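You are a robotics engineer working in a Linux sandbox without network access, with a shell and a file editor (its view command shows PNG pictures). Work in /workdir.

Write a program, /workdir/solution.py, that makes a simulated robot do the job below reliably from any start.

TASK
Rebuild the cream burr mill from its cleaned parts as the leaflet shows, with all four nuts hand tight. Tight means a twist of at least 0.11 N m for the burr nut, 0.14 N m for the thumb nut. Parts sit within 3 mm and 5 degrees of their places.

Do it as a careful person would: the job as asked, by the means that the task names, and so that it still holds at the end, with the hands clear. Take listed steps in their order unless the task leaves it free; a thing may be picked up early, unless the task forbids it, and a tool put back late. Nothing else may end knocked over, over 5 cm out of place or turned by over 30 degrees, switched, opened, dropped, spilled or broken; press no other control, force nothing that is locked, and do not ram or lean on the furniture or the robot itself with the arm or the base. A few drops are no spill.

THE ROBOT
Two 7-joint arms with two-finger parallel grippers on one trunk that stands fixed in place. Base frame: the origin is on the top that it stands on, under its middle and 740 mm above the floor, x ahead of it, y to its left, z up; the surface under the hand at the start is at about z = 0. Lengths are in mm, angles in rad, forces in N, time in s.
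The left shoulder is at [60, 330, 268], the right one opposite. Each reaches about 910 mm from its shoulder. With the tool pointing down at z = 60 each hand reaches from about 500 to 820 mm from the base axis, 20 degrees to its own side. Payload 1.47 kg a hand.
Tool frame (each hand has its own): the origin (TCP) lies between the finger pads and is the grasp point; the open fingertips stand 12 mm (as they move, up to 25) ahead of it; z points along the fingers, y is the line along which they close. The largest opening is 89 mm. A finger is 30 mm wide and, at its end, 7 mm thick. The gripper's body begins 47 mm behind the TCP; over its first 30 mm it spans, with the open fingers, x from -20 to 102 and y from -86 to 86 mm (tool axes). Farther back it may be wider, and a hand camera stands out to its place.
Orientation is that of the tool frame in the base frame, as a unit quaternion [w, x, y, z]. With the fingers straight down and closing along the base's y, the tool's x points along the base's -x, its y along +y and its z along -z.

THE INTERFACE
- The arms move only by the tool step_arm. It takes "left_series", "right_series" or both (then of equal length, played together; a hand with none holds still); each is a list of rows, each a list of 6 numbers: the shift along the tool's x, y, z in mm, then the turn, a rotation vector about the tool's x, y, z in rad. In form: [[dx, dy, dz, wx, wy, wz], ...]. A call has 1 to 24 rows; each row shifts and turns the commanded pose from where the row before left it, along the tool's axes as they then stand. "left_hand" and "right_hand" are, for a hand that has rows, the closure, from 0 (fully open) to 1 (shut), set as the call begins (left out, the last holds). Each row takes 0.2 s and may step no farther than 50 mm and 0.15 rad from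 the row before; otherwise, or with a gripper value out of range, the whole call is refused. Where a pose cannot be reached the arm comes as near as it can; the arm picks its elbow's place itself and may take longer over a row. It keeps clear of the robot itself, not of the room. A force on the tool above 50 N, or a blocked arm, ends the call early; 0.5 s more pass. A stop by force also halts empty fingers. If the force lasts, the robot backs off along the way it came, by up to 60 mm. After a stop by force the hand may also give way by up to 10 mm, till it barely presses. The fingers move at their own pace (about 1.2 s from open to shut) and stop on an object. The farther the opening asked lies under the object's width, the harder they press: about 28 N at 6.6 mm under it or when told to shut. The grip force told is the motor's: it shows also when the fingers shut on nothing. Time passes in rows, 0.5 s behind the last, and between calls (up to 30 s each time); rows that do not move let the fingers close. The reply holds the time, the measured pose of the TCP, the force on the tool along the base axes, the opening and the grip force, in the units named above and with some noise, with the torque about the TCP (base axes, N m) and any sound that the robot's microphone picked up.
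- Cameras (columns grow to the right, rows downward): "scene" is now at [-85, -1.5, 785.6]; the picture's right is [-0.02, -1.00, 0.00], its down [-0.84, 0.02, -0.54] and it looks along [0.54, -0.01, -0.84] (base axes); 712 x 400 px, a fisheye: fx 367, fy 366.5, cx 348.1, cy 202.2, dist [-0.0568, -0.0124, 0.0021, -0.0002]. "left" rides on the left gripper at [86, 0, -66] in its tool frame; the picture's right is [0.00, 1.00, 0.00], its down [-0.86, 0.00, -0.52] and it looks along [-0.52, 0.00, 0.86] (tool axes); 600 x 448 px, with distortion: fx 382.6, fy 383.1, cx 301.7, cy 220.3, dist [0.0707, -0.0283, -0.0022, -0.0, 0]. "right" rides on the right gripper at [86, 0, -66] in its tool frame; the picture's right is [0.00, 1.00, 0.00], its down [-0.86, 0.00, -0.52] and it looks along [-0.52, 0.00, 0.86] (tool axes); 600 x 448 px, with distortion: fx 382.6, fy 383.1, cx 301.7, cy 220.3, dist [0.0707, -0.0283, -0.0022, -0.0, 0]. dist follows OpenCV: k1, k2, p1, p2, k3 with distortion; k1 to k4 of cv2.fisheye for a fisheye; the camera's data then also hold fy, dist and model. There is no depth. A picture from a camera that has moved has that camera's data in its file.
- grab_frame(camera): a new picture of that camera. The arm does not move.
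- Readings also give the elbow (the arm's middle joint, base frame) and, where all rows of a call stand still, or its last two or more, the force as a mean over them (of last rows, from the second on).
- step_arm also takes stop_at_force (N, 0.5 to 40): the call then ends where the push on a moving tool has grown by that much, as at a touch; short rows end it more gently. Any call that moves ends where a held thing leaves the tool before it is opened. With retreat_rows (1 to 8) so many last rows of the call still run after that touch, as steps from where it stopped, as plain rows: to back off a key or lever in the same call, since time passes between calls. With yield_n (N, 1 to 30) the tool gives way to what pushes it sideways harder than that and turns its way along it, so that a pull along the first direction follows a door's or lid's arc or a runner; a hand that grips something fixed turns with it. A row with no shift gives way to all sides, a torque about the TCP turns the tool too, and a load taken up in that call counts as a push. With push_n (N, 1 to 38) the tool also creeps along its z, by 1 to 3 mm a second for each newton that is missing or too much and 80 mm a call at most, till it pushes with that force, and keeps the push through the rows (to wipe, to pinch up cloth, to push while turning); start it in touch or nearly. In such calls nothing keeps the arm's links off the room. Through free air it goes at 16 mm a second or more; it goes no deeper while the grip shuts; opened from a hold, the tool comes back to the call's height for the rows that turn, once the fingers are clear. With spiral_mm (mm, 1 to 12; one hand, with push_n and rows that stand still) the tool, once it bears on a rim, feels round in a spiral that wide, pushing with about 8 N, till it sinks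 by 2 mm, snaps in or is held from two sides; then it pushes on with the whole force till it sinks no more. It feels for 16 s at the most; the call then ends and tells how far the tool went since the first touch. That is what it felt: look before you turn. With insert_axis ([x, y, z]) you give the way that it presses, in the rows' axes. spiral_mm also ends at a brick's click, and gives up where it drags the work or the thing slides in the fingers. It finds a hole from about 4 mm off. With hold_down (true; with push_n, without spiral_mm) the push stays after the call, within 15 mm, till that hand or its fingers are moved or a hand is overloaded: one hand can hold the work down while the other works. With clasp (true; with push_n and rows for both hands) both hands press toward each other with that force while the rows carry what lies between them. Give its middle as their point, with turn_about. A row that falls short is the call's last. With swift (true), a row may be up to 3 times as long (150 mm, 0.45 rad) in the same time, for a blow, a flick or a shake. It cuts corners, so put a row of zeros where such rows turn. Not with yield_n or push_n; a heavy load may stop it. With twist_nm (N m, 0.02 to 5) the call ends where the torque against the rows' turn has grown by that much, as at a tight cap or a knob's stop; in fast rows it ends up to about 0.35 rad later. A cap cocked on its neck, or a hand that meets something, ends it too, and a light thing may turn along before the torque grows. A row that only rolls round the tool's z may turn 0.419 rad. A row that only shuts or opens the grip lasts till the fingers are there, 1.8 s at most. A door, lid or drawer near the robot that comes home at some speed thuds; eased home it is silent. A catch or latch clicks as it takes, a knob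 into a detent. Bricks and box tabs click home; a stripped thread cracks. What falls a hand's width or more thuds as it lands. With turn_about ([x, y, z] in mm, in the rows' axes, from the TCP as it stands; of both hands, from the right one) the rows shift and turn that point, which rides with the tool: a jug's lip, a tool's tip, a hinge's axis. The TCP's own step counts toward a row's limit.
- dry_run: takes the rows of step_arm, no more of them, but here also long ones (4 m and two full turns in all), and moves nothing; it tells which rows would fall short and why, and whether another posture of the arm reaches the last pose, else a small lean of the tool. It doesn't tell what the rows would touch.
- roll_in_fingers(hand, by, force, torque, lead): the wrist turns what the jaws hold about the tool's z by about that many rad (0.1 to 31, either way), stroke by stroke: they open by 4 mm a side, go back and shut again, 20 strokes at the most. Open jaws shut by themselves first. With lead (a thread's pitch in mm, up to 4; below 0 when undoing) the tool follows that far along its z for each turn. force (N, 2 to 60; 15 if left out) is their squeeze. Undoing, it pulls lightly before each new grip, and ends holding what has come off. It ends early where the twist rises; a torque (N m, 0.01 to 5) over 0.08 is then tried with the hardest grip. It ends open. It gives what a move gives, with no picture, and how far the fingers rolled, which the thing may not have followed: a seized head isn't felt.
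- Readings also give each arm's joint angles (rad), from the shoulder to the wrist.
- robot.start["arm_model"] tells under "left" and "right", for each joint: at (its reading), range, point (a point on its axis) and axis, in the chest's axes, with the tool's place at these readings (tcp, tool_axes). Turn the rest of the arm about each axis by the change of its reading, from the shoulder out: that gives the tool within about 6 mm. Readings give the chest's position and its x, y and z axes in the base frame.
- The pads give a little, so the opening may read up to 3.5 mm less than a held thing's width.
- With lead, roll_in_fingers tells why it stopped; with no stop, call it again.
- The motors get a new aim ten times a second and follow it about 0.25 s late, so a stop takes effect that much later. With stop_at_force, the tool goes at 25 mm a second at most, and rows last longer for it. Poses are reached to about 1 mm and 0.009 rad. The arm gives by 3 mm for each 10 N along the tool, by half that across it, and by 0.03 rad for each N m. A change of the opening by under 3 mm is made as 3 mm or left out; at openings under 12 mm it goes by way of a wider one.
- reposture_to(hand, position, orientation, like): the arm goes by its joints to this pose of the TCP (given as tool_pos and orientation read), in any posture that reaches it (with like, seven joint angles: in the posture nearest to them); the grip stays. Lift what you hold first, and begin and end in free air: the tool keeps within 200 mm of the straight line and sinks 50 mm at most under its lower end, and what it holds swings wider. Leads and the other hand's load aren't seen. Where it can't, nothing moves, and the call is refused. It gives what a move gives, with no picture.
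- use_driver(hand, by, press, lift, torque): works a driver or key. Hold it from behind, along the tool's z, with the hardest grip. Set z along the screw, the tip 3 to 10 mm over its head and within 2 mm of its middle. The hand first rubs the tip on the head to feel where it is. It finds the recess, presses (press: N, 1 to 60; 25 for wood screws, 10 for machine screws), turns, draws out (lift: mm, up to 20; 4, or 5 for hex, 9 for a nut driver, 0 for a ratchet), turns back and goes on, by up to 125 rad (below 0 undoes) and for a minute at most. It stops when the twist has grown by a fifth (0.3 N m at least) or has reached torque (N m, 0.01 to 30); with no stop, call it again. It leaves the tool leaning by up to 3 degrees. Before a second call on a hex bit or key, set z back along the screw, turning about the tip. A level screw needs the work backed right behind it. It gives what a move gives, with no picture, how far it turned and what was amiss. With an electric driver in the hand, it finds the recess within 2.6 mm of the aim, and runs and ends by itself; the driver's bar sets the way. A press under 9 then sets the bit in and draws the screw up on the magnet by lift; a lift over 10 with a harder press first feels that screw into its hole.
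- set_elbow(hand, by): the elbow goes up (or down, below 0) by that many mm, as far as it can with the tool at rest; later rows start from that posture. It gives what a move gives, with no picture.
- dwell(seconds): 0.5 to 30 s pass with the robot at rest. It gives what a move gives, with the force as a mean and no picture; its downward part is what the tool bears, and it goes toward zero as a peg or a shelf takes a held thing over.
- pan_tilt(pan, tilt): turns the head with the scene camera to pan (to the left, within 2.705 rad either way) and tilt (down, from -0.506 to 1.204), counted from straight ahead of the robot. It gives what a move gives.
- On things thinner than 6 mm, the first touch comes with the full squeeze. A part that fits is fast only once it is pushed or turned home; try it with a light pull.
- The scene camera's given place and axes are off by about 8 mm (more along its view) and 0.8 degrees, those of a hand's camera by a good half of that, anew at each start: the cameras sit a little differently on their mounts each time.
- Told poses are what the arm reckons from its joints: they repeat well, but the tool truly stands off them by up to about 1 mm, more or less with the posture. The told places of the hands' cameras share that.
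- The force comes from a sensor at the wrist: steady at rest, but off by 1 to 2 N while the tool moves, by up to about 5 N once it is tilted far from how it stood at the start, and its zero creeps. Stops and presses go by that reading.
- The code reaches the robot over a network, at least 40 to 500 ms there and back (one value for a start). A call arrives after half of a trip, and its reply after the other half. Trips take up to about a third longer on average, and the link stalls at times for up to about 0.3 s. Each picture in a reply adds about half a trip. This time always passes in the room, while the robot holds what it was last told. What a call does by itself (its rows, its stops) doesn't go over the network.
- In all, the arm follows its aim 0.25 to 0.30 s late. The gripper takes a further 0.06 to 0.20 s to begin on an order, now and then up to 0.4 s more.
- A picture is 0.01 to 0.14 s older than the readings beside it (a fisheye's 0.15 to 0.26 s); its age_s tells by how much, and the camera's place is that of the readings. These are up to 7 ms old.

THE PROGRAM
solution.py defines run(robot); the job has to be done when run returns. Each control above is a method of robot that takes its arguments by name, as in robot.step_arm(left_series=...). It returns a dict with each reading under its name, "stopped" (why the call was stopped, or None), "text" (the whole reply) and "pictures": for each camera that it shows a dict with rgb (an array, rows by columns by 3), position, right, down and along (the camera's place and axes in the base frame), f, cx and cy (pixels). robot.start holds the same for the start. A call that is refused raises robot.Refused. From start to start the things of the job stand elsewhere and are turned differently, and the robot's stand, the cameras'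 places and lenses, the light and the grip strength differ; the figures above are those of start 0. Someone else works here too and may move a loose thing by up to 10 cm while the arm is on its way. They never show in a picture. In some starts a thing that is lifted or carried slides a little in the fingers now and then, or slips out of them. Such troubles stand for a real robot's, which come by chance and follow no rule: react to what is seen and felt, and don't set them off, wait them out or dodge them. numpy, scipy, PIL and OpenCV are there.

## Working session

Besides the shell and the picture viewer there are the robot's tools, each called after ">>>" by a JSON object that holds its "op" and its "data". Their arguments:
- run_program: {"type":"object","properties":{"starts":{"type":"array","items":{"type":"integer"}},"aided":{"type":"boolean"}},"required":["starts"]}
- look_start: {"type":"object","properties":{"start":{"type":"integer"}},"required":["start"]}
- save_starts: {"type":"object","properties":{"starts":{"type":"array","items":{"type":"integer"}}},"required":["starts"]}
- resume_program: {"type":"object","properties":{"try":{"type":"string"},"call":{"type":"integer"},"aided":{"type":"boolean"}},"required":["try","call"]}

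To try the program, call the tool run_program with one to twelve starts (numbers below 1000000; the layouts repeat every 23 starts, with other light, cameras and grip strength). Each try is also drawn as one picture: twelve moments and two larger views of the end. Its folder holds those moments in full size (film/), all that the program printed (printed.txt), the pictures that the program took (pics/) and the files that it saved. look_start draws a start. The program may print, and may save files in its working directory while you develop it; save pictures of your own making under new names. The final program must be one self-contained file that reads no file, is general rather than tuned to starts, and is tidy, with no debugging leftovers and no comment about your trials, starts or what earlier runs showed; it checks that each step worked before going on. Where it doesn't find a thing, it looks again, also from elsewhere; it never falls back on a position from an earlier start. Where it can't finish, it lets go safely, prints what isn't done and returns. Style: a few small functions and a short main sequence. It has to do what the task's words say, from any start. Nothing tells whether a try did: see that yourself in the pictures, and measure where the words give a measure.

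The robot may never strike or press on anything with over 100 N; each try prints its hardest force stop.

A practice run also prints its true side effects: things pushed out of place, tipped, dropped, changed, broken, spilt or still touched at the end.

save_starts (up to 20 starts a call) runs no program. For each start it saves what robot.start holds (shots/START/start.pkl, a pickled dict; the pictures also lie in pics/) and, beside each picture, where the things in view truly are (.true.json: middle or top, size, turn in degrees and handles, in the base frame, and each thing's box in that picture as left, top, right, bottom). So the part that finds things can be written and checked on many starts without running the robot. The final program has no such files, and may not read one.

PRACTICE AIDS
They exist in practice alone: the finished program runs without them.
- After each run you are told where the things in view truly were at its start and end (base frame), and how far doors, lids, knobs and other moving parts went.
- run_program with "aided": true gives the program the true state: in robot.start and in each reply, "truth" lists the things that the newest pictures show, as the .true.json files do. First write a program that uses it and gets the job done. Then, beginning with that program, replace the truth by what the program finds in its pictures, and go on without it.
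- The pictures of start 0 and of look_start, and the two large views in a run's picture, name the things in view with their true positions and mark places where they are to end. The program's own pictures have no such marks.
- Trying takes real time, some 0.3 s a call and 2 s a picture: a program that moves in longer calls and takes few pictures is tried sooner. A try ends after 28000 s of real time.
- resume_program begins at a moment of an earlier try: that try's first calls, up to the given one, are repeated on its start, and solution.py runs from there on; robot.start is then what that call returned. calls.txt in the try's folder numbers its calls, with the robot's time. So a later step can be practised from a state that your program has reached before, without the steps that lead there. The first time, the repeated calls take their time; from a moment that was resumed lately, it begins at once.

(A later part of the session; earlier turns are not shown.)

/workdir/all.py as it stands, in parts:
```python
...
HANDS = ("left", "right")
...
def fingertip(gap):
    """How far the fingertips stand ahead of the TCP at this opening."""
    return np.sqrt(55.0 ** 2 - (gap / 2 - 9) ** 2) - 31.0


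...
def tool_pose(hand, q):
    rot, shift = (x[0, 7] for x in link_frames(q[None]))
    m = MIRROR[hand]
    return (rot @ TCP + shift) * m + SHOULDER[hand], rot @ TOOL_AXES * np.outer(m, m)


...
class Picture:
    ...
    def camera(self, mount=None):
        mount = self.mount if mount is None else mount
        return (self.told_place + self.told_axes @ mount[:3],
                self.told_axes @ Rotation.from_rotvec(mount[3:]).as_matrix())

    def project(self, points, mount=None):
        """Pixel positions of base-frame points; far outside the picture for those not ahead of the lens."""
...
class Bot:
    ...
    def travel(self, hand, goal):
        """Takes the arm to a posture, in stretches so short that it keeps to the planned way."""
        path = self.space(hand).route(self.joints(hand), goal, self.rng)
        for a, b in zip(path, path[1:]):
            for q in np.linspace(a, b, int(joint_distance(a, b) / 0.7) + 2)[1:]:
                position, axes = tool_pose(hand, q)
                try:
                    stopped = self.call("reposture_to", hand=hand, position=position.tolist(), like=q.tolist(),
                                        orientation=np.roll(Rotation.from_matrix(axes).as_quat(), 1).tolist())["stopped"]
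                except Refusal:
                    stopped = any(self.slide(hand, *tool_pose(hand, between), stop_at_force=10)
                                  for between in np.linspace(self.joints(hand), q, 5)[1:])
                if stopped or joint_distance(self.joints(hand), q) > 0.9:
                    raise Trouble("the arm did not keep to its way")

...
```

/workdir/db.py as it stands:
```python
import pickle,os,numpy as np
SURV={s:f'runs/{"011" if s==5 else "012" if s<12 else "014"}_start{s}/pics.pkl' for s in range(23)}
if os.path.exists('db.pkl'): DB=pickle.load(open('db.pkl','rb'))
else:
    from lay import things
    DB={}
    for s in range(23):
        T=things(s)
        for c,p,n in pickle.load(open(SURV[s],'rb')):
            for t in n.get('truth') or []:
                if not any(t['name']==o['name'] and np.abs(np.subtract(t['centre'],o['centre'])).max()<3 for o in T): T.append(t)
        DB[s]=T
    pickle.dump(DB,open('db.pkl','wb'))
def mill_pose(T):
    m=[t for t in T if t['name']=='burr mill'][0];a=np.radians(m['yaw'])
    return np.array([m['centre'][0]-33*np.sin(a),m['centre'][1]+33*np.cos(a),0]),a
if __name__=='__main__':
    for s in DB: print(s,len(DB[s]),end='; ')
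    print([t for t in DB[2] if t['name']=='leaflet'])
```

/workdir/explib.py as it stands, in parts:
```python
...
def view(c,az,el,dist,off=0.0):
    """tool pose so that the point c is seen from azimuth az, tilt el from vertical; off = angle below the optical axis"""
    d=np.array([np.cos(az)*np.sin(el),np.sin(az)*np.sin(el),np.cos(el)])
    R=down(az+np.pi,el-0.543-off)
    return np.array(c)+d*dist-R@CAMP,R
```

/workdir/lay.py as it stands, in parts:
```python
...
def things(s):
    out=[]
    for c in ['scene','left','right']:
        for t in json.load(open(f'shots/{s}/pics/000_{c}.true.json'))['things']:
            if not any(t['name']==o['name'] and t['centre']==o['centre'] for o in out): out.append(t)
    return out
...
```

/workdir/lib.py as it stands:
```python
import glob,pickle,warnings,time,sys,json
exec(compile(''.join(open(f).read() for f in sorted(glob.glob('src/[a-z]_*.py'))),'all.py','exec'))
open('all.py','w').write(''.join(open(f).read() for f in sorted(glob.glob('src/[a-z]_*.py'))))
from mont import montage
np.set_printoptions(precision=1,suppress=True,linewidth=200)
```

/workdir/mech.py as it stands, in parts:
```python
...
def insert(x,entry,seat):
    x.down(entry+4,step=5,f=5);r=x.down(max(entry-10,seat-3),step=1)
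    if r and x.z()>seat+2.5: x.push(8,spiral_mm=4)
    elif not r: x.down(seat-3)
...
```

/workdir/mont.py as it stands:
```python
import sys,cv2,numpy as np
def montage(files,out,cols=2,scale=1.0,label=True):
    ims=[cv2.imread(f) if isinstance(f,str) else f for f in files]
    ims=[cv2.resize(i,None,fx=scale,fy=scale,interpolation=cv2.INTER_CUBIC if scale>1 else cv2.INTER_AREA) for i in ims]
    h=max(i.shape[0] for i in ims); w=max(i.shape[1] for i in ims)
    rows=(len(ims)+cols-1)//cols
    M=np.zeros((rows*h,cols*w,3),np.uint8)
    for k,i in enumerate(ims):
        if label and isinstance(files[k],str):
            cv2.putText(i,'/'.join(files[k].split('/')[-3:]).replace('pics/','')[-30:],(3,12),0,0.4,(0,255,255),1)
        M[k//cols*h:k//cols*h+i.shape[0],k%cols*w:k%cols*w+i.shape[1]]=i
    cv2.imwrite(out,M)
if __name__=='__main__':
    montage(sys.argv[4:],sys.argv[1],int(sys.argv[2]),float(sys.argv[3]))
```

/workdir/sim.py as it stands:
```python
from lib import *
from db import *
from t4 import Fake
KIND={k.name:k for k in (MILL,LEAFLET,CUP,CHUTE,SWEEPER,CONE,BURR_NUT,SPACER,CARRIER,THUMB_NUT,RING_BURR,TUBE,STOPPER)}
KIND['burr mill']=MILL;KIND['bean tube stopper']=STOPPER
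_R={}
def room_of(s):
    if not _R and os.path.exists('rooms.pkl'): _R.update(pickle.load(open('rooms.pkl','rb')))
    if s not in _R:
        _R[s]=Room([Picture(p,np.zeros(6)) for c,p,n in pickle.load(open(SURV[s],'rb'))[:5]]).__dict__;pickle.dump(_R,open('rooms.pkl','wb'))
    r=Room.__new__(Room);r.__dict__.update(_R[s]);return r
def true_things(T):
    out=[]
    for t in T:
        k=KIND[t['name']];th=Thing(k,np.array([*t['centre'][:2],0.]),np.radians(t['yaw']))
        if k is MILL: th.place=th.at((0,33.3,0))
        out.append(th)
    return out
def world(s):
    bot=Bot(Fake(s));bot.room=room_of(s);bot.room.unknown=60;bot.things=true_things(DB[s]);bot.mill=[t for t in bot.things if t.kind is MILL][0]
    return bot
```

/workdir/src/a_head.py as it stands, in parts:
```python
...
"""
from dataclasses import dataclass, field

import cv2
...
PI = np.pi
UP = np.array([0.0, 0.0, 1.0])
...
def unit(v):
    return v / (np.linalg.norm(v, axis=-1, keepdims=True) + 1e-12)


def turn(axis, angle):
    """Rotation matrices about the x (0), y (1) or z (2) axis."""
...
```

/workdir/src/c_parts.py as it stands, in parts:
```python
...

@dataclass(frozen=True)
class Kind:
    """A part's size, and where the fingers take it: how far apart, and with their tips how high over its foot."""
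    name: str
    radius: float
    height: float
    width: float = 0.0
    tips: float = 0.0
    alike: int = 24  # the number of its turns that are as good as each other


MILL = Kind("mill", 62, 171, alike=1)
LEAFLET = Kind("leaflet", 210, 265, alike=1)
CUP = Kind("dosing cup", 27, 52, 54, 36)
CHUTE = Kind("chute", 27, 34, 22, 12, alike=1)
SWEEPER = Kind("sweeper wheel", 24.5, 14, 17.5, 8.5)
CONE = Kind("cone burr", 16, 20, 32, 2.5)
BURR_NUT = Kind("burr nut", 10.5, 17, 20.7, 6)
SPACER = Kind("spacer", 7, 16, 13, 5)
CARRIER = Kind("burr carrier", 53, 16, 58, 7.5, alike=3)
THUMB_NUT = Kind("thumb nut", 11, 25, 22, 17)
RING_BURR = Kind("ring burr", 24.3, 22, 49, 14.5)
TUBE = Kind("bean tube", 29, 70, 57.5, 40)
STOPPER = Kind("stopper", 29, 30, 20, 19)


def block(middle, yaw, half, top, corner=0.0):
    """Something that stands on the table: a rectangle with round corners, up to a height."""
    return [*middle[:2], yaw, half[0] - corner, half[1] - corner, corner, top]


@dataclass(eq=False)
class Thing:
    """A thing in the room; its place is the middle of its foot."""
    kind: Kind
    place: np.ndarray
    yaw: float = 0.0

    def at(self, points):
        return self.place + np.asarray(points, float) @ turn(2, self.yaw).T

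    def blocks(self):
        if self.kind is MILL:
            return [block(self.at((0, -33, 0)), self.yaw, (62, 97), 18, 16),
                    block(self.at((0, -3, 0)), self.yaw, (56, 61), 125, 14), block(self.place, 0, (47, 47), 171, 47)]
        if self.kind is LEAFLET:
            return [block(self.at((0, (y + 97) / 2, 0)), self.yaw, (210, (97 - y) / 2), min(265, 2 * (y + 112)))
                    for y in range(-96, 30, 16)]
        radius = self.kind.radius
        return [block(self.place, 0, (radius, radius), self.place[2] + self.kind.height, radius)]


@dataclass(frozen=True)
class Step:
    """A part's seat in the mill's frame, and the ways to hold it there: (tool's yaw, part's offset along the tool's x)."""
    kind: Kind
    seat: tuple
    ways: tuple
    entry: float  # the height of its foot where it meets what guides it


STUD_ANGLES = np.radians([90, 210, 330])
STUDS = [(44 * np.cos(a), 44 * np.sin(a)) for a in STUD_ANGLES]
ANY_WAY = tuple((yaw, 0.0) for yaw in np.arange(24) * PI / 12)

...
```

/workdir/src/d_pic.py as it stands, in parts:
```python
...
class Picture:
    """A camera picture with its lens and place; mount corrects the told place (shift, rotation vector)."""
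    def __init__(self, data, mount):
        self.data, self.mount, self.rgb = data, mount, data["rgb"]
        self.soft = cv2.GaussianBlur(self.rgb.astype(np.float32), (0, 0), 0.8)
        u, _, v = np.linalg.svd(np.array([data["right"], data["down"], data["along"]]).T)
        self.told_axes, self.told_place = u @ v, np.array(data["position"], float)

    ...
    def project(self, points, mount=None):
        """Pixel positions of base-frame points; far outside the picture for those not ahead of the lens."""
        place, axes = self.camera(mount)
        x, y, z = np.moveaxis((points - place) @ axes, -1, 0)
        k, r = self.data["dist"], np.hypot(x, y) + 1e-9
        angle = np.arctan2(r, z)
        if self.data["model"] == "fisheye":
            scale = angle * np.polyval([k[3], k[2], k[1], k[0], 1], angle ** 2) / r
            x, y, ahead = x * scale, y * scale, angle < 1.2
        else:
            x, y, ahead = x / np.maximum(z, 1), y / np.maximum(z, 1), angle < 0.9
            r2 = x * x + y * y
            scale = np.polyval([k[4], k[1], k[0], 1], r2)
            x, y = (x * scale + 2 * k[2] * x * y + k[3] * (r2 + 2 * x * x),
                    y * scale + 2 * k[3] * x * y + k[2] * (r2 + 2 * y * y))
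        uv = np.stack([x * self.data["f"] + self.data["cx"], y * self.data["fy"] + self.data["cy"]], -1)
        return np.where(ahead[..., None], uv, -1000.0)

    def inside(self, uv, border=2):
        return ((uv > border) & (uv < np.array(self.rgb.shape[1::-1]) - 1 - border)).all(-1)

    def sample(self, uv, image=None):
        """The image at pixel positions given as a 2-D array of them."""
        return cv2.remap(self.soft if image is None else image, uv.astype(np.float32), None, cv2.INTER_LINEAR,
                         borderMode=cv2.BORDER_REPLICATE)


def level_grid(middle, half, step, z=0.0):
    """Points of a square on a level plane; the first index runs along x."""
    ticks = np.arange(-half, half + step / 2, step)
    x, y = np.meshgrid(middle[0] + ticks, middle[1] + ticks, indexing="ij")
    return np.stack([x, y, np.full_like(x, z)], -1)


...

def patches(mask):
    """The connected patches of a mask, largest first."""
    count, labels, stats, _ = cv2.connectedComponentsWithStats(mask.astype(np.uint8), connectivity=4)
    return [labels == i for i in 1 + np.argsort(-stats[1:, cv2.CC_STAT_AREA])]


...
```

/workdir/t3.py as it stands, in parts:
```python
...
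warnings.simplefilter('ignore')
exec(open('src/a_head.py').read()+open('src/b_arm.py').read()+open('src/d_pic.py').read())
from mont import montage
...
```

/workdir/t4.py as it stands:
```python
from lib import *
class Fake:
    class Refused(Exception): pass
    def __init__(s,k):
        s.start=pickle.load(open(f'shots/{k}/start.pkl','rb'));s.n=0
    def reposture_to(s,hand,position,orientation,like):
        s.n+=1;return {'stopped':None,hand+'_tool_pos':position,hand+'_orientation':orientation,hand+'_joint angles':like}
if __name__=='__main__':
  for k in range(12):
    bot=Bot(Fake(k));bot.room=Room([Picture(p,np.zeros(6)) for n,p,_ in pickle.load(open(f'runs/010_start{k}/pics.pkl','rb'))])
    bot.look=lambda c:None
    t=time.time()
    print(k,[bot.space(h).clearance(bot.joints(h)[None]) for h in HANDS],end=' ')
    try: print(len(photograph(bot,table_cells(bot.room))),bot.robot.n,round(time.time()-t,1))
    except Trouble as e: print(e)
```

```bash
cd /workdir
python3 - <<'E'
from lib import *
D=[d for d in pickle.load(open('runs/017_start25/rep.pkl','rb')) if d[3] is not None]
L=[l.split() for l in open('runs/017_start25/calls.txt')]
T=[(float(b[1])-float(a[1])) for a,b in zip(L,L[1:]) if b[3]=='reposture_to']
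T=T[len(T)-len(D):] if len(T)>=len(D) else T
D=D[len(D)-len(T):]
R=np.array([(np.abs(d[3]-d[1]).max(),np.abs(d[3]-d[1])[:6].max(),np.linalg.norm(tool_pose(d[0],d[1])[0]-tool_pose(d[0],d[3])[0]),t) for d,t in zip(D,T)])
np.set_printoptions(precision=2)
print(len(D),len(T));R=R[np.argsort(R[:,0])];print(R[::12])
P=pickle.load(open('runs/019_start3/pics.pkl','rb'));ims=[]
for tag,cam,p,n in P:
    if any(k in tag for k in ('cone','chute')):
        im=(255*(p['rgb'][...,::-1]/255.)**.7).astype(np.uint8);cv2.putText(im,tag+' '+cam,(5,20),0,0.7,(0,255,255),2);ims.append(im)
montage(ims,'v/a.png',4,0.66)
E
```

```text
195 195
[[  0.08   0.08  22.71   1.  ]
 [  0.29   0.29  82.43   1.1 ]
 [  0.33   0.27 110.23   1.6 ]
 [  0.39   0.39 135.63   1.3 ]
 [  0.43   0.43 182.56   2.  ]
 [  0.45   0.45 191.87   2.5 ]
 [  0.48   0.48 337.03   1.3 ]
 [  0.5    0.38 106.61   1.3 ]
 [  0.52   0.32  61.55   1.4 ]
 [  0.55   0.55 126.76   1.4 ]
 [  0.57   0.57  92.4    1.4 ]
 [  0.61   0.5   40.26   1.4 ]
 [  0.66   0.66 206.97   2.3 ]
 [  0.68   0.68 241.12   1.5 ]
 [  0.72   0.72 218.29   1.9 ]
 [  0.75   0.47 107.33   1.6 ]
 [  1.08   0.49 115.3    2.1 ]]
```

View /workdir/v/a.png

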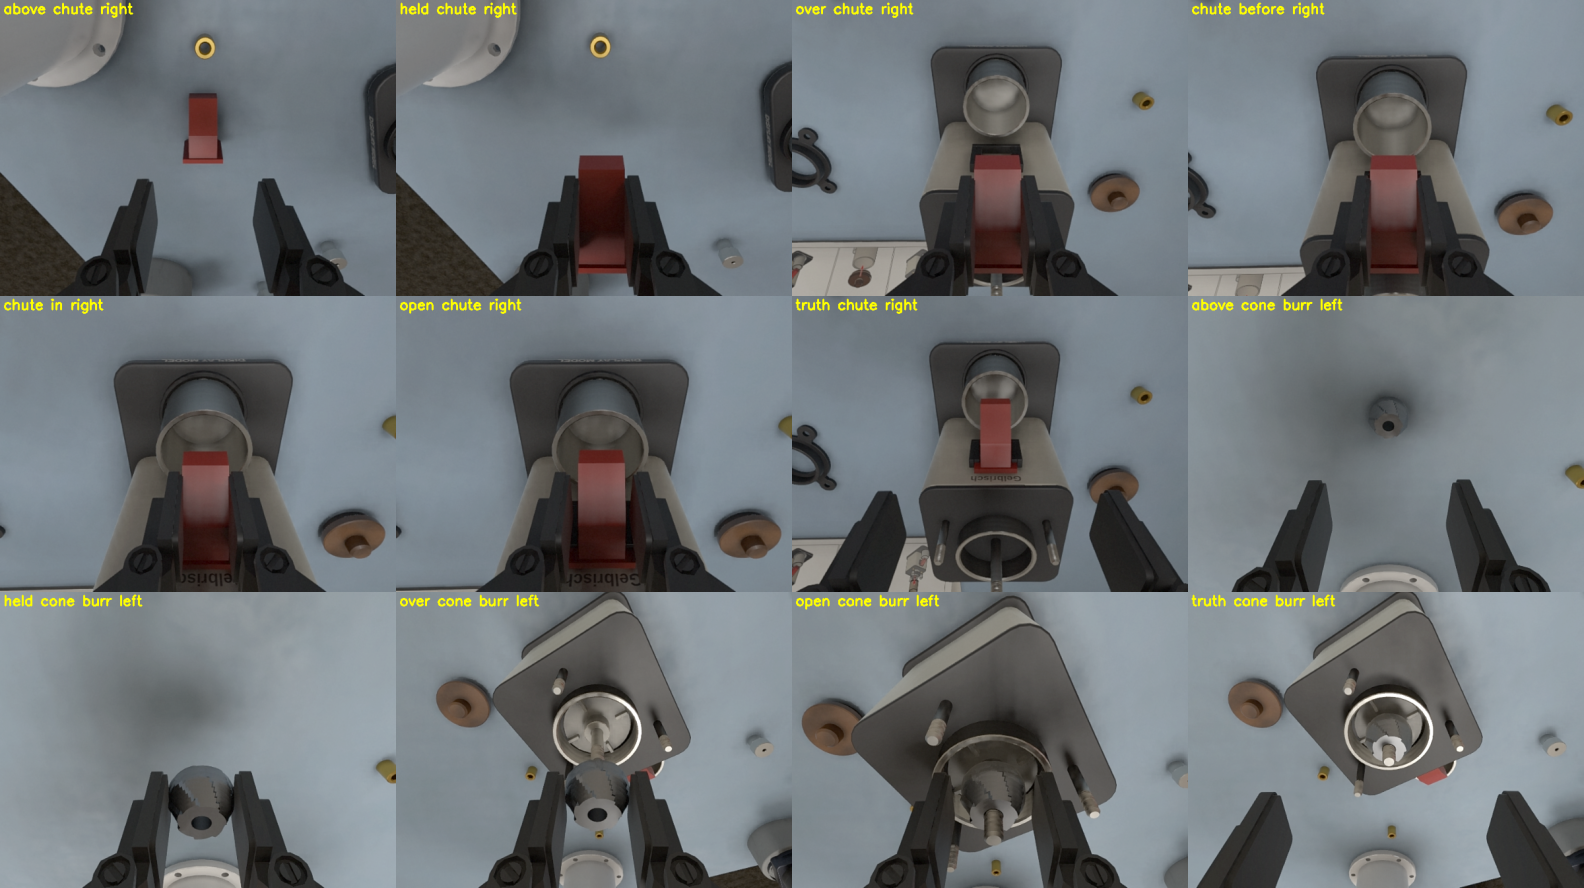

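```bash
cd /workdir
cat > p1.py <<'E'
from sim import *
def field(rgb):
    im=cv2.GaussianBlur(np.log(rgb.astype(np.float32)+25),(0,0),1.0)
    g=cv2.Sobel(im,-1,1,0)/8+1j*cv2.Sobel(im,-1,0,1)/8
    p=(np.abs(g)**2).sum(-1);tau=9*np.median(p)+0.012**2
    return (g*g).sum(-1)/(p+tau),np.sqrt(np.median(p))
ims=[]
for s,k in ((5,8),(12,9),(19,10),(7,12),(9,8),(16,11)):
    c,p,n=pickle.load(open(SURV[s],'rb'))[k];f,nz=field(p['rgb']);print(s,nz,p['rgb'].mean())
    ims+=[p['rgb'][...,::-1].copy(),cv2.cvtColor((np.abs(f)*255).astype(np.uint8),cv2.COLOR_GRAY2BGR)]
montage(ims,'v/a.png',4,0.68)
E
python3 p1.py
```

```text
5 0.005139787 124.10661706349207
12 0.015815206 72.61406001984128
19 0.009054133 92.34906001984127
7 0.011947128 103.90691220238095
9 0.009370935 78.85541294642857
16 0.008456896 115.16297371031746
```

View /workdir/v/a.png

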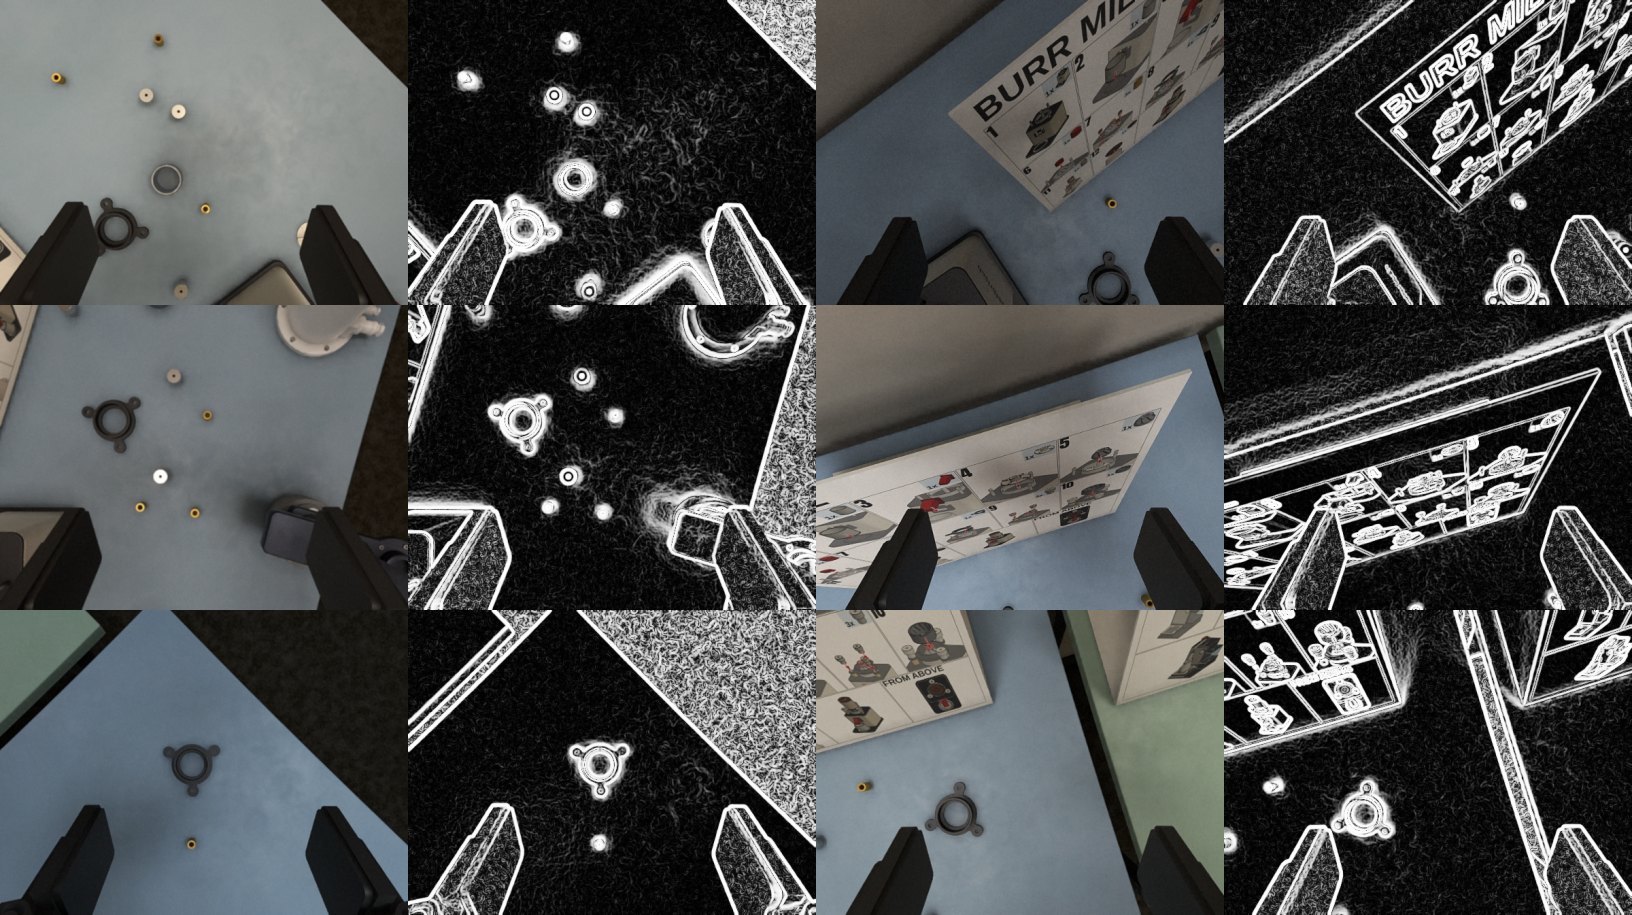

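```bash
cd /workdir && python3 - <<'E'
s=open('src/a_head.py').read()
s=s.replace("from dataclasses import dataclass, field\n","from dataclasses import dataclass, field, replace\nfrom functools import cached_property\n")
open('src/a_head.py','w').write(s)
s=open('src/c_parts.py').read()
a=s.index('@dataclass(frozen=True)\nclass Kind');b=s.index('def block(')
s=s[:a]+'''@dataclass(frozen=True)
class Prism:
    """A rectangle with round corners (without half sizes, a circle) drawn up from low to high."""
    radius: float
    low: float
    high: float
    hole: float = 0.0
    at: tuple = (0.0, 0.0)
    half: tuple = (0.0, 0.0)
    taper: float = 0.0  # by how much the radius is less at the top
    tilt: float = 0.0  # about the x axis

    def contains(self, points, skin=0.3):
        x, y, z = np.moveaxis(points @ turn(0, self.tilt) - (*self.at, 0), -1, 0)
        out = np.hypot(np.maximum(np.abs(x) - self.half[0], 0), np.maximum(np.abs(y) - self.half[1], 0))
        radius = self.radius - self.taper * (z - self.low) / (self.high - self.low)
        return ((z > self.low + skin) & (z < self.high - skin) & (out < radius - skin)
                & (out > (self.hole + skin if self.hole else -1)))

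    def outline(self, radius, z, spacing):
        """Evenly spaced points round it at a height, and the outline's direction at each."""
        angle = np.repeat(np.arange(4) * PI / 2, 13) + np.tile(np.linspace(1e-3, PI / 2 - 1e-3, 13), 4)
        normal = np.c_[np.cos(angle), np.sin(angle)][np.r_[:52, 0]]
        ring = np.c_[np.sign(normal) * self.half + radius * normal + self.at, normal]
        length = np.r_[0, np.cumsum(np.linalg.norm(np.diff(ring[:, :2], axis=0), axis=1))]
        marks = np.linspace(0, length[-1], max(12, int(length[-1] / spacing)), endpoint=False)
        x, y, nx, ny = (np.interp(marks, length, column) for column in ring.T)
        return np.c_[x, y, np.full_like(x, z)], np.c_[-ny, nx, np.zeros_like(x)]

    def edges(self, eye, spacing):
        """Points and directions of its rims, and of its sides where the eye's rays graze them."""
        rims = [(self.radius, self.low), (self.radius - self.taper, self.high)]
        rims += [(self.hole, self.low), (self.hole, self.high)] * bool(self.hole)
        edges = [self.outline(radius, z, spacing) for radius, z in rims]
        foot, along = self.outline(self.radius, self.low, self.radius / 6)
        rise = UP * (self.high - self.low) - self.taper * np.cross(along, UP)
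        facing = ((eye @ turn(0, self.tilt) - foot) * np.cross(along, rise)).sum(1) > 0
        steps = np.linspace(0, 1, int((self.high - self.low) / spacing) + 2)[1:-1, None]
        for k in np.nonzero(facing != np.roll(facing, 1))[0]:
            edges.append((foot[k] + steps * rise[k], 0 * steps + unit(rise[k])))
        return [np.vstack(x) @ turn(0, self.tilt).T for x in zip(*edges)]


def slab(half_x, near, far, low, high, corner=0.5, tilt=0.0):
    return Prism(corner, low, high, 0, (0, (near + far) / 2), (half_x - corner, (far - near) / 2 - corner), 0, tilt)


@dataclass(frozen=True, eq=False)
class Kind:
    """A part's shape, and where the fingers take it: how far apart, and with their tips how high over its foot."""
    name: str
    radius: float
    height: float
    prisms: list
    width: float = 0.0
    tips: float = 0.0
    alike: int = 24  # the number of its turns that are as good as each other


STUD_ANGLES = np.radians([90, 210, 330])
STUDS = [(44 * np.cos(a), 44 * np.sin(a)) for a in STUD_ANGLES]
MILL = Kind("mill", 62, 171, [
    slab(61.8, -130.1, 63.5, 0, 12.6, 16.3), slab(55.65, -55.7, 57.6, 12.6, 124.6, 13.9),
    Prism(30.35, 124.6, 140.2, 27.4), Prism(4, 124.6, 171), *(Prism(3, 124.6, 158, at=at) for at in STUDS),
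    Prism(31, 12.6, 17.8, 28.5, (0, -93.5))], alike=1)
LEAFLET = Kind("leaflet", 210, 265, [slab(210, -96, 97, 0, 3), slab(210, -88, -84, 43, 338, tilt=-0.47)], alike=1)
CUP = Kind("dosing cup", 27, 52, [Prism(27, 0, 2), Prism(27, 2, 52, 25)], 54, 36)
CHUTE = Kind("chute", 27, 34, [slab(16, 20, 23, 0, 34), slab(11, 8, 20, 10, 30), slab(11, -18, 18, 3, 22, tilt=0.5)],
             22, 12, alike=1)
SWEEPER = Kind("sweeper wheel", 24.5, 14, [Prism(24.5, 0, 3, 4.3), Prism(9, 3, 14, 4.3)], 17.5, 8.5)
CONE = Kind("cone burr", 16, 20, [Prism(16, 0, 4, 4.3), Prism(16, 4, 20, 4.3, taper=6.5)], 32, 1.8)
BURR_NUT = Kind("burr nut", 10.5, 17, [Prism(10.5, 0, 17, 4)], 20.7, 6)
SPACER = Kind("spacer", 7, 16, [Prism(7, 0, 16, 3.7)], 13, 5)
CARRIER = Kind("burr carrier", 53, 16, [
    Prism(32, 0, 6, 20), Prism(29, 6, 16, 25), *(Prism(9, 0, 6, 3.5, at) for at in STUDS)], 58, 7.5, alike=3)
THUMB_NUT = Kind("thumb nut", 11, 25, [Prism(8, 0, 13, 2.7), Prism(11, 13, 25, 2.7)], 22, 17)
RING_BURR = Kind("ring burr", 24.3, 22, [Prism(24.3, 0, 11, 17), Prism(24.3, 11, 22, 21)], 49, 14.5)
TUBE = Kind("bean tube", 29, 70, [Prism(29, 0, 10, 25.5), Prism(29, 10, 70, 25.5)], 57.5, 40)
STOPPER = Kind("stopper", 29, 30, [Prism(24.5, 0, 8), Prism(29, 8, 16), Prism(10, 16, 30)], 20, 19)


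'''+s[b:]
s=s.replace('''    yaw: float = 0.0

    def at(self, points):
        return self.place + np.asarray(points, float) @ turn(2, self.yaw).T
''','''    yaw: float = 0.0
    tilt: float = 0.0  # about its own x axis

    @property
    def axes(self):
        return turn(2, self.yaw) @ turn(0, self.tilt)

    def at(self, points):
        return self.place + np.asarray(points, float) @ self.axes.T

    def hides(self, points, eye):
        """Whether it stands between these points and the eye."""
        points, eye = (points - self.place) @ self.axes, (eye - self.place) @ self.axes
        steps = np.geomspace(0.5, 2.5 * max(self.kind.radius, self.kind.height), 40)[:, None, None]
        rays = points + steps * unit(eye - points)
        return np.any([prism.contains(rays) for prism in self.kind.prisms], (0, 1))

    def edges(self, eye):
        """Points and directions, in its own frame, of the edges that show from the eye."""
        spacing = 1.5 + self.kind.radius / 25
        edges = [prism.edges((eye - self.place) @ self.axes, spacing) for prism in self.kind.prisms]
        points, along = (np.vstack(x) for x in zip(*edges))
        shown = ~self.hides(self.at(points), eye)
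        return points[shown], along[shown]
''')
s=s.replace('''STUD_ANGLES = np.radians([90, 210, 330])
STUDS = [(44 * np.cos(a), 44 * np.sin(a)) for a in STUD_ANGLES]
ANY_WAY''','ANY_WAY')
open('src/c_parts.py','w').write(s)
E
cat > pv.py <<'E'
from sim import *
def crop(pic,things,size=260,gamma=.6,pad=1.35,dots=True,centre=None,rad=None):
    t=things[0];eye=pic.camera()[0];c=t.at((0,0,t.kind.height/2)) if centre is None else centre
    uv=pic.project(c);r=(rad or np.hypot(t.kind.radius,t.kind.height/2)*pad)*pic.data['f']/((c-eye)@pic.camera()[1][:,2]);k=size/2/r
    M=np.array([[k,0,size/2-k*uv[0]],[0,k,size/2-k*uv[1]]])
    im=cv2.warpAffine(pic.rgb[...,::-1].copy(),M,(size,size),flags=cv2.INTER_CUBIC);im=(255*(im/255.)**gamma).astype(np.uint8)
    if dots:
        for t in things:
            for p in pic.project(t.at(t.edges(eye)[0]))@M[:,:2].T+M[:,2]:
                if np.abs(p).max()<5000: cv2.circle(im,(int(p[0]*8),int(p[1]*8)),7,(0,255,0),-1,cv2.LINE_AA,3)
    return im
def label(im,s): cv2.putText(im,s,(3,12),0,0.4,(0,255,255),1);return im
E
python3 - <<'E'
from pv import *
for f in ('runs/005_start2/pics.pkl','runs/006_start2/pics.pkl'):
    P=pickle.load(open(f,'rb'));print(type(P),len(P),[p[0] if not isinstance(p,str) else p for p in P], type(P[0][1]) if isinstance(P,list) else '', len(P[0]) if isinstance(P,list) else '')
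print(pickle.load(open('ba2.pkl','rb')))
E
```

```text
<class 'list'> 42 ['scene', 'scene', 'scene', 'scene', 'scene', 'scene', 'scene', 'scene', 'milltop', 'milltop', 'milltop', 'milltop', 'milltop', 'milltop', 'milltop', 'milltop', 'milltop', 'milltop', 'milltop', 'milltop', 'millfront', 'millfront', 'millfront', 'millfront', 'millfront', 'chute', 'chute', 'chute', 'sweeper', 'sweeper', 'sweeper', 'cup', 'cup', 'nut', 'nut', 'nut', 'stopper', 'stopper', 'stopper', 'tube', 'tube', 'tube'] <class 'dict'> 3
<class 'list'> 50 ['fingers', 'fingers', 'fingers', 'fingers', 'sweeper_above', 'sweeper_at', 'sweeper_held', 'sweeper_side', 'sweeper_side', 'cone_above', 'cone_at', 'cone_held', 'cone_side', 'cone_side', 'ring_above', 'ring_at', 'ring_held', 'ring_side', 'ring_side', 'carrier_above', 'carrier_at', 'carrier_held', 'carrier_side', 'carrier_side', 'spacer_above', 'spacer_at', 'spacer_held', 'spacer_side', 'spacer_side', 'thumb_above', 'thumb_at', 'thumb_held', 'thumb_side', 'thumb_side', 'nut_above', 'nut_at', 'nut_held', 'nut_side', 'stopper_above', 'stopper_at', 'stopper_held', 'stopper_side', 'tube_above', 'tube_at', 'tube_held', 'tube_side', 'chute_above', 'chute_at', 'chute_held', 'chute_side'] <class 'dict'> 3
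(array([  -0.3,   -1.8,    1. ,   -0. ,    0. ,    0. ,   -0.7,   -0.4,   -2. ,   -0. ,    0. ,   -0. ,  446.7, -225.8,   -1.8,   55.6,  -55.7,   57.6,   13.9,  124.6,  121.6,   27.4,   30.3,  140.2,
         61.8, -130.1,   63.5,   16.4,   12.6,    0. ,   43.9,    2. ,    3. ,  158.1,  171. ,   -0. ,   -0. ,   -0. ,    0. ,    0.3,    0.1,    0.3,    0. ,    0.3,    0.2,   -0.2,    0.1,   -0.3,
         -0.2,    0.2,   -0.5,   -0. ,    0.3,   -0. ,    0.2,    0.2,    0.2,    0.1,    0.1,    0.3,    0.4,   -0.3,    0.2,    0.3,    0.1,    0.1,    0.3,    0.2,   -0.2,   -0.1,   -0.1,   -0.4,
         -0.6,   -0.3,    0.2,   -0.9,   -0.5,   -0.4,   -0. ,    0.4,    0.2,    0.7,   -0.7,   -0.8,   -0.1,   -0.4,    0.1,   -0.1,    0.3,    0.9]), 39)
```

```bash
cd /workdir && python3 - <<'E'
s=open('src/c_parts.py').read()
a=s.index('@dataclass(eq=False)\nclass Thing');b=s.index('    def at(self')
s=s[:a]+'''@dataclass(eq=False)
class Thing:
    """A thing in the room; its place is the middle of its foot."""
    kind: Kind
    place: np.ndarray
    axes: np.ndarray = field(default_factory=lambda: np.eye(3))

    @property
    def yaw(self):
        return np.arctan2(self.axes[1, 0], self.axes[0, 0])

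    @property
    def middle(self):
        return self.at((0, 0, self.kind.height / 2))

    def moved(self, by):
        """A copy, shifted along and turned about its own axes."""
        return Thing(self.kind, self.at(by[:3]), self.axes @ Rotation.from_rotvec(by[3:]).as_matrix())

'''+s[b:]
open('src/c_parts.py','w').write(s)

s=open('src/d_pic.py').read()
s=s.replace('''            x, y, ahead = x * scale, y * scale, angle < 1.2
        else:
            x, y, ahead = x / np.maximum(z, 1), y / np.maximum(z, 1), angle < 0.9
            r2 = x * x + y * y
''','''            x, y = (np.where(angle < 1.2, v * scale, -10.0) for v in (x, y))
        else:
            x, y = (v / np.maximum(z, r / 10) for v in (x, y))
            r2 = np.minimum(x * x + y * y, 1.3)
''')
s=s.replace('''        uv = np.stack([x * self.data["f"] + self.data["cx"], y * self.data["fy"] + self.data["cy"]], -1)
        return np.where(ahead[..., None], uv, -1000.0)
''','''        return np.stack([x * self.data["f"] + self.data["cx"], y * self.data["fy"] + self.data["cy"]], -1)

    def onto_level(self, uv, z):
        """The points of a level plane that a hand camera shows at these pixel positions."""
        lens = np.array([[self.data["f"], 0, self.data["cx"]], [0, self.data["fy"], self.data["cy"]], [0, 0, 1]])
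        flat = cv2.undistortPoints(np.reshape(uv, (-1, 1, 2)).astype(float), lens, np.array(self.data["dist"]))
        place, axes = self.camera()
        rays = np.insert(flat.reshape(np.shape(uv)), 2, 1, -1) @ axes.T
        return place + rays * (z - place[2]) / np.minimum(rays[..., 2:], -1e-3)

    @cached_property
    def slopes(self):
        """The colours' squared gradient: its size, and its two parts at twice its angle."""
        x, y = (cv2.Sobel(self.soft, -1, *order) / 8 for order in ((1, 0), (0, 1)))
        return np.stack([x * x + y * y, x * x - y * y, 2 * x * y], -1).sum(2)

    @cached_property
    def faint(self):
        """The squared gradient that grain and soft shadows may have."""
        return 9 * np.median(self.slopes[..., 0]) + (0.022 * (self.soft.mean(-1) + 25)) ** 2

    @cached_property
    def ridges(self):
        """The slopes, scaled to about 1 on a sharp edge and falling off fast beside it."""
        return self.slopes[..., 1:] / (cv2.dilate(self.slopes[..., 0], np.ones((3, 3))) + self.faint)[..., None]

    def covered(self, things, rim=0):
        """Where these things show in the picture."""
        mask, eye = np.zeros(self.rgb.shape[:2], np.uint8), self.camera()[0]
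        for thing in things:
            for prism in thing.kind.prisms:
                uv = self.project(thing.at(prism.edges((eye - thing.place) @ thing.axes, 2 + prism.radius / 4)[0]))
                cv2.fillConvexPoly(mask, cv2.convexHull(np.round(uv).astype(np.int32)), 1)
        return grown(mask, rim)
''')
s=s.replace('''def patches(mask):''','''def grown(mask, rim):
    return cv2.dilate(mask.astype(np.uint8), cv2.getStructuringElement(cv2.MORPH_ELLIPSE, (2 * rim + 1,) * 2)) > 0


def patches(mask):''')
s=s.replace('''        self.data, self.mount, self.rgb = data, mount, data["rgb"]
''','''        self.data, self.mount, self.rgb = data, mount, data["rgb"]
        self.blind = np.zeros(self.rgb.shape[:2], bool)  # where something stands in the way
''')
s=s.replace('''    def sample(self''','''    def shows(self, uv):
        x, y = np.moveaxis(np.clip(np.round(uv), 0, np.array(self.rgb.shape[1::-1]) - 1).astype(int), -1, 0)
        return self.inside(uv) & ~self.blind[y, x]

    def sample(self''')
open('src/d_pic.py','w').write(s)
s=open('sim.py').read()
s=s.replace("np.radians(t['yaw']))","turn(2,np.radians(t['yaw'])))")
s=s.replace("        out.append(th)","        if k is CARRIER: th.place=th.at((0,-9,0))\n        out.append(th)")
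open('sim.py','w').write(s)
E
cat > src/g_match.py <<'E'
# ---------------------------------------------------------------- matching shapes to pictures

ON_TABLE = np.array([20.0, 20.0, 0.0, 0.0, 0.0, 0.3])  # how far a pose may be off, along and about its axes
MOUNT_PLAY = np.array([4.0, 4.0, 4.0, 0.01, 0.01, 0.01])


def fingers(position, axes, gap):
    """A hand's fingers as a thing, to tell what they hide."""
    tip, inner = fingertip(gap), gap / 2
    parts = [(15, 0, 7.5, tip - 9, tip), (15, 0, 15, tip - 70, tip - 9), (17, 0, 30, tip - 70, tip - 42)]
    prisms = [slab(x, *sorted([side * (inner + a), side * (inner + b)]), low, high)
              for side in (-1, 1) for x, a, b, low, high in parts]
    return Thing(Kind("fingers", 60, 70, prisms), position, axes)


def drawn(picture, thing):
    """The thing's edge points that should show: in its own frame, in the picture, and their normals there."""
    points, along = thing.edges(picture.camera()[0])
    uv = picture.project(thing.at(points))
    normal = unit(picture.project(thing.at(points + 0.2 * along)) - uv)[:, ::-1] * (1, -1)
    return points, uv, normal


def doubled(normal):
    return np.stack([normal[..., 0] ** 2 - normal[..., 1] ** 2, 2 * normal[..., 0] * normal[..., 1]], -1)


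def support(picture, thing):
    """How well the picture bears out the thing's edges (0 to 1), and the share of them that is in view."""
    _, uv, normal = drawn(picture, thing)
    shown = picture.shows(uv)
    ridges = (picture.sample(uv[None], picture.ridges)[0] * doubled(normal)).sum(1)
    return ridges[shown].sum() / max(shown.sum(), 1), shown.mean()


def nearest_edges(picture, thing, reach):
    """For the thing's edge points: the picture's edge across each, within reach pixels, and how clear it is."""
    points, uv, normal = drawn(picture, thing)
    steps = np.arange(-reach - 1, reach + 1.1, 0.5)
    across = uv[:, None] + steps[:, None] * normal[:, None]
    slopes = picture.sample(across, picture.slopes)
    height = np.sqrt(np.maximum(slopes[..., 0] + (slopes[..., 1:] * doubled(normal)[:, None]).sum(-1), 0) / 2)
    before, at, after = height[:, :-2], height[:, 1:-1], height[:, 2:]
    clear = (at > before) * (at >= after) * at ** 2 / (slopes[:, 1:-1, 0] + picture.sample(uv[:, None], picture.faint))
    best = np.arange(len(uv)), (clear * np.sqrt(at) / (1 + (steps[1:-1] / reach) ** 2)).argmax(1)
    shift = steps[1:-1][best[1]] + 0.25 * ((before - after) / np.minimum(before - 2 * at + after, -1e-6))[best]
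    good = picture.shows(across).all(1) & (clear[best] > 0.3)
    return points[good], (uv + shift[:, None] * normal)[good], normal[good], clear[best][good]


def fitted(thing, pictures, play, mount_play=0.0, reaches=(4, 2.5, 1.5)):
    """The thing, moved till its edges lie on the pictures'.  With mount_play the camera's mount is corrected too."""
    scale, mount = np.r_[play, np.broadcast_to(mount_play, 6)], pictures[0].mount.copy()
    free, x = np.diag(scale)[scale > 0], np.zeros((scale > 0).sum())

    def misses(x, found, weights=None):
        moved, shift = thing.moved((x @ free)[:6]), (x @ free)[6:]
        return np.concatenate([((p.project(moved.at(points), mount + shift if shift.any() else None) - uv) * normal).sum(1)
                               for p, (points, uv, normal, _) in zip(pictures, found)])

    for reach in reaches:
        found = [nearest_edges(p, thing.moved((x @ free)[:6]), reach) for p in pictures]
        miss, clear = misses(x, found), np.concatenate([f[3] for f in found])
        slope = np.stack([misses(x + 0.01 * step, found) - miss for step in np.eye(len(x))], 1) / 0.01
        step = np.zeros(len(x))
        for _ in range(6):
            weighted = slope.T * clear / (1 + ((miss + slope @ step) / (0.4 * reach)) ** 2) * 0.3
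            step = -np.linalg.solve(weighted @ slope + np.eye(len(x)), weighted @ miss + x)
        x += step
        if np.any(mount_play):
            pictures[0].mount[:] = mount + (x @ free)[6:]
    return thing.moved((x @ free)[:6])


def best_shift(picture, thing, centres):
    """Tries the thing with its middle at each of these pixels: the best one's support, and the thing moved there."""
    _, uv, normal = drawn(picture, thing)
    thin = slice(None, None, len(uv) // 100 + 1)
    tried = centres[:, None] + (uv - picture.project(thing.middle))[thin]
    shown = picture.shows(tried)
    ridges = (picture.sample(tried, picture.ridges) * doubled(normal[thin])).sum(-1)
    scores = (ridges * shown).sum(1) / np.maximum(shown.sum(1), 0.7 * shown.shape[1])
    middle = picture.onto_level(centres[scores.argmax()], thing.middle[2])
    return scores.max(), replace(thing, place=thing.place + middle - thing.middle)


def around(uv, reach, step=1.0):
    return level_grid(uv, reach, step).reshape(-1, 3)[:, :2]


E
cat >> pv.py <<'E'
def pose_of(n,h):
    w,x,y,z=n[h+'_orientation'];return np.array(n[h+'_tool_pos']),Rotation.from_quat([x,y,z,w]).as_matrix()
def whose(p,n): return min(HANDS,key=lambda h:np.linalg.norm(np.subtract(n[h+'_tool_pos'],p['position'])))
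def mkpic(p,n,mounts=None):
    h=whose(p,n);pic=Picture(p,mounts[h] if mounts else np.zeros(6));pic.hand=h;pic.tool=pose_of(n,h)
    pic.blind=pic.covered([fingers(*pic.tool,n[h+'_finger_gap'])],3);return pic
E
cat > p2.py <<'E'
from pv import *
x,_=pickle.load(open('ba2.pkl','rb'));M={'left':x[:6].copy(),'right':x[6:12].copy()}
P=pickle.load(open('runs/006_start2/pics.pkl','rb'));T=true_things(DB[2])
print(whose(P[4][1],P[4][2]),x[:12]*[1,1,1,100,100,100,1,1,1,100,100,100])
ims=[]
for tag,p,n in P[:4]+[P[6],P[21]]:
    pic=mkpic(p,n,M);im=(255*(pic.rgb[...,::-1]/255.)**.6).astype(np.uint8)
    m=pic.covered([fingers(*pic.tool,n[pic.hand+'_finger_gap'])]);im[m&grown(~m,1)]=(0,255,0);ims.append(im[180:])
montage(ims,'v/a.png',3,0.9)
E
python3 p2.py
```

```text
Traceback (most recent call last):
  File "/workdir/p2.py", line 4, in <module>
    print(whose(P[4][1],P[4][2]),x[:12]*[1,1,1,100,100,100,1,1,1,100,100,100])
          ~~~~~^^^^^^^^^^^^^^^^^
  File "/workdir/pv.py", line 15, in whose
    def whose(p,n): return min(HANDS,key=lambda h:np.linalg.norm(np.subtract(n[h+'_tool_pos'],p['position'])))
                           ~~~^^^^^^^^^^^^^^^^^^^^^^^^^^^^^^^^^^^^^^^^^^^^^^^^^^^^^^^^^^^^^^^^^^^^^^^^^^^^^^^^
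  File "/workdir/pv.py", line 15, in <lambda>
    def whose(p,n): return min(HANDS,key=lambda h:np.linalg.norm(np.subtract(n[h+'_tool_pos'],p['position'])))
                                                                             ~^^^^^^^^^^^^^^^
KeyError: 'left_tool_pos'
```

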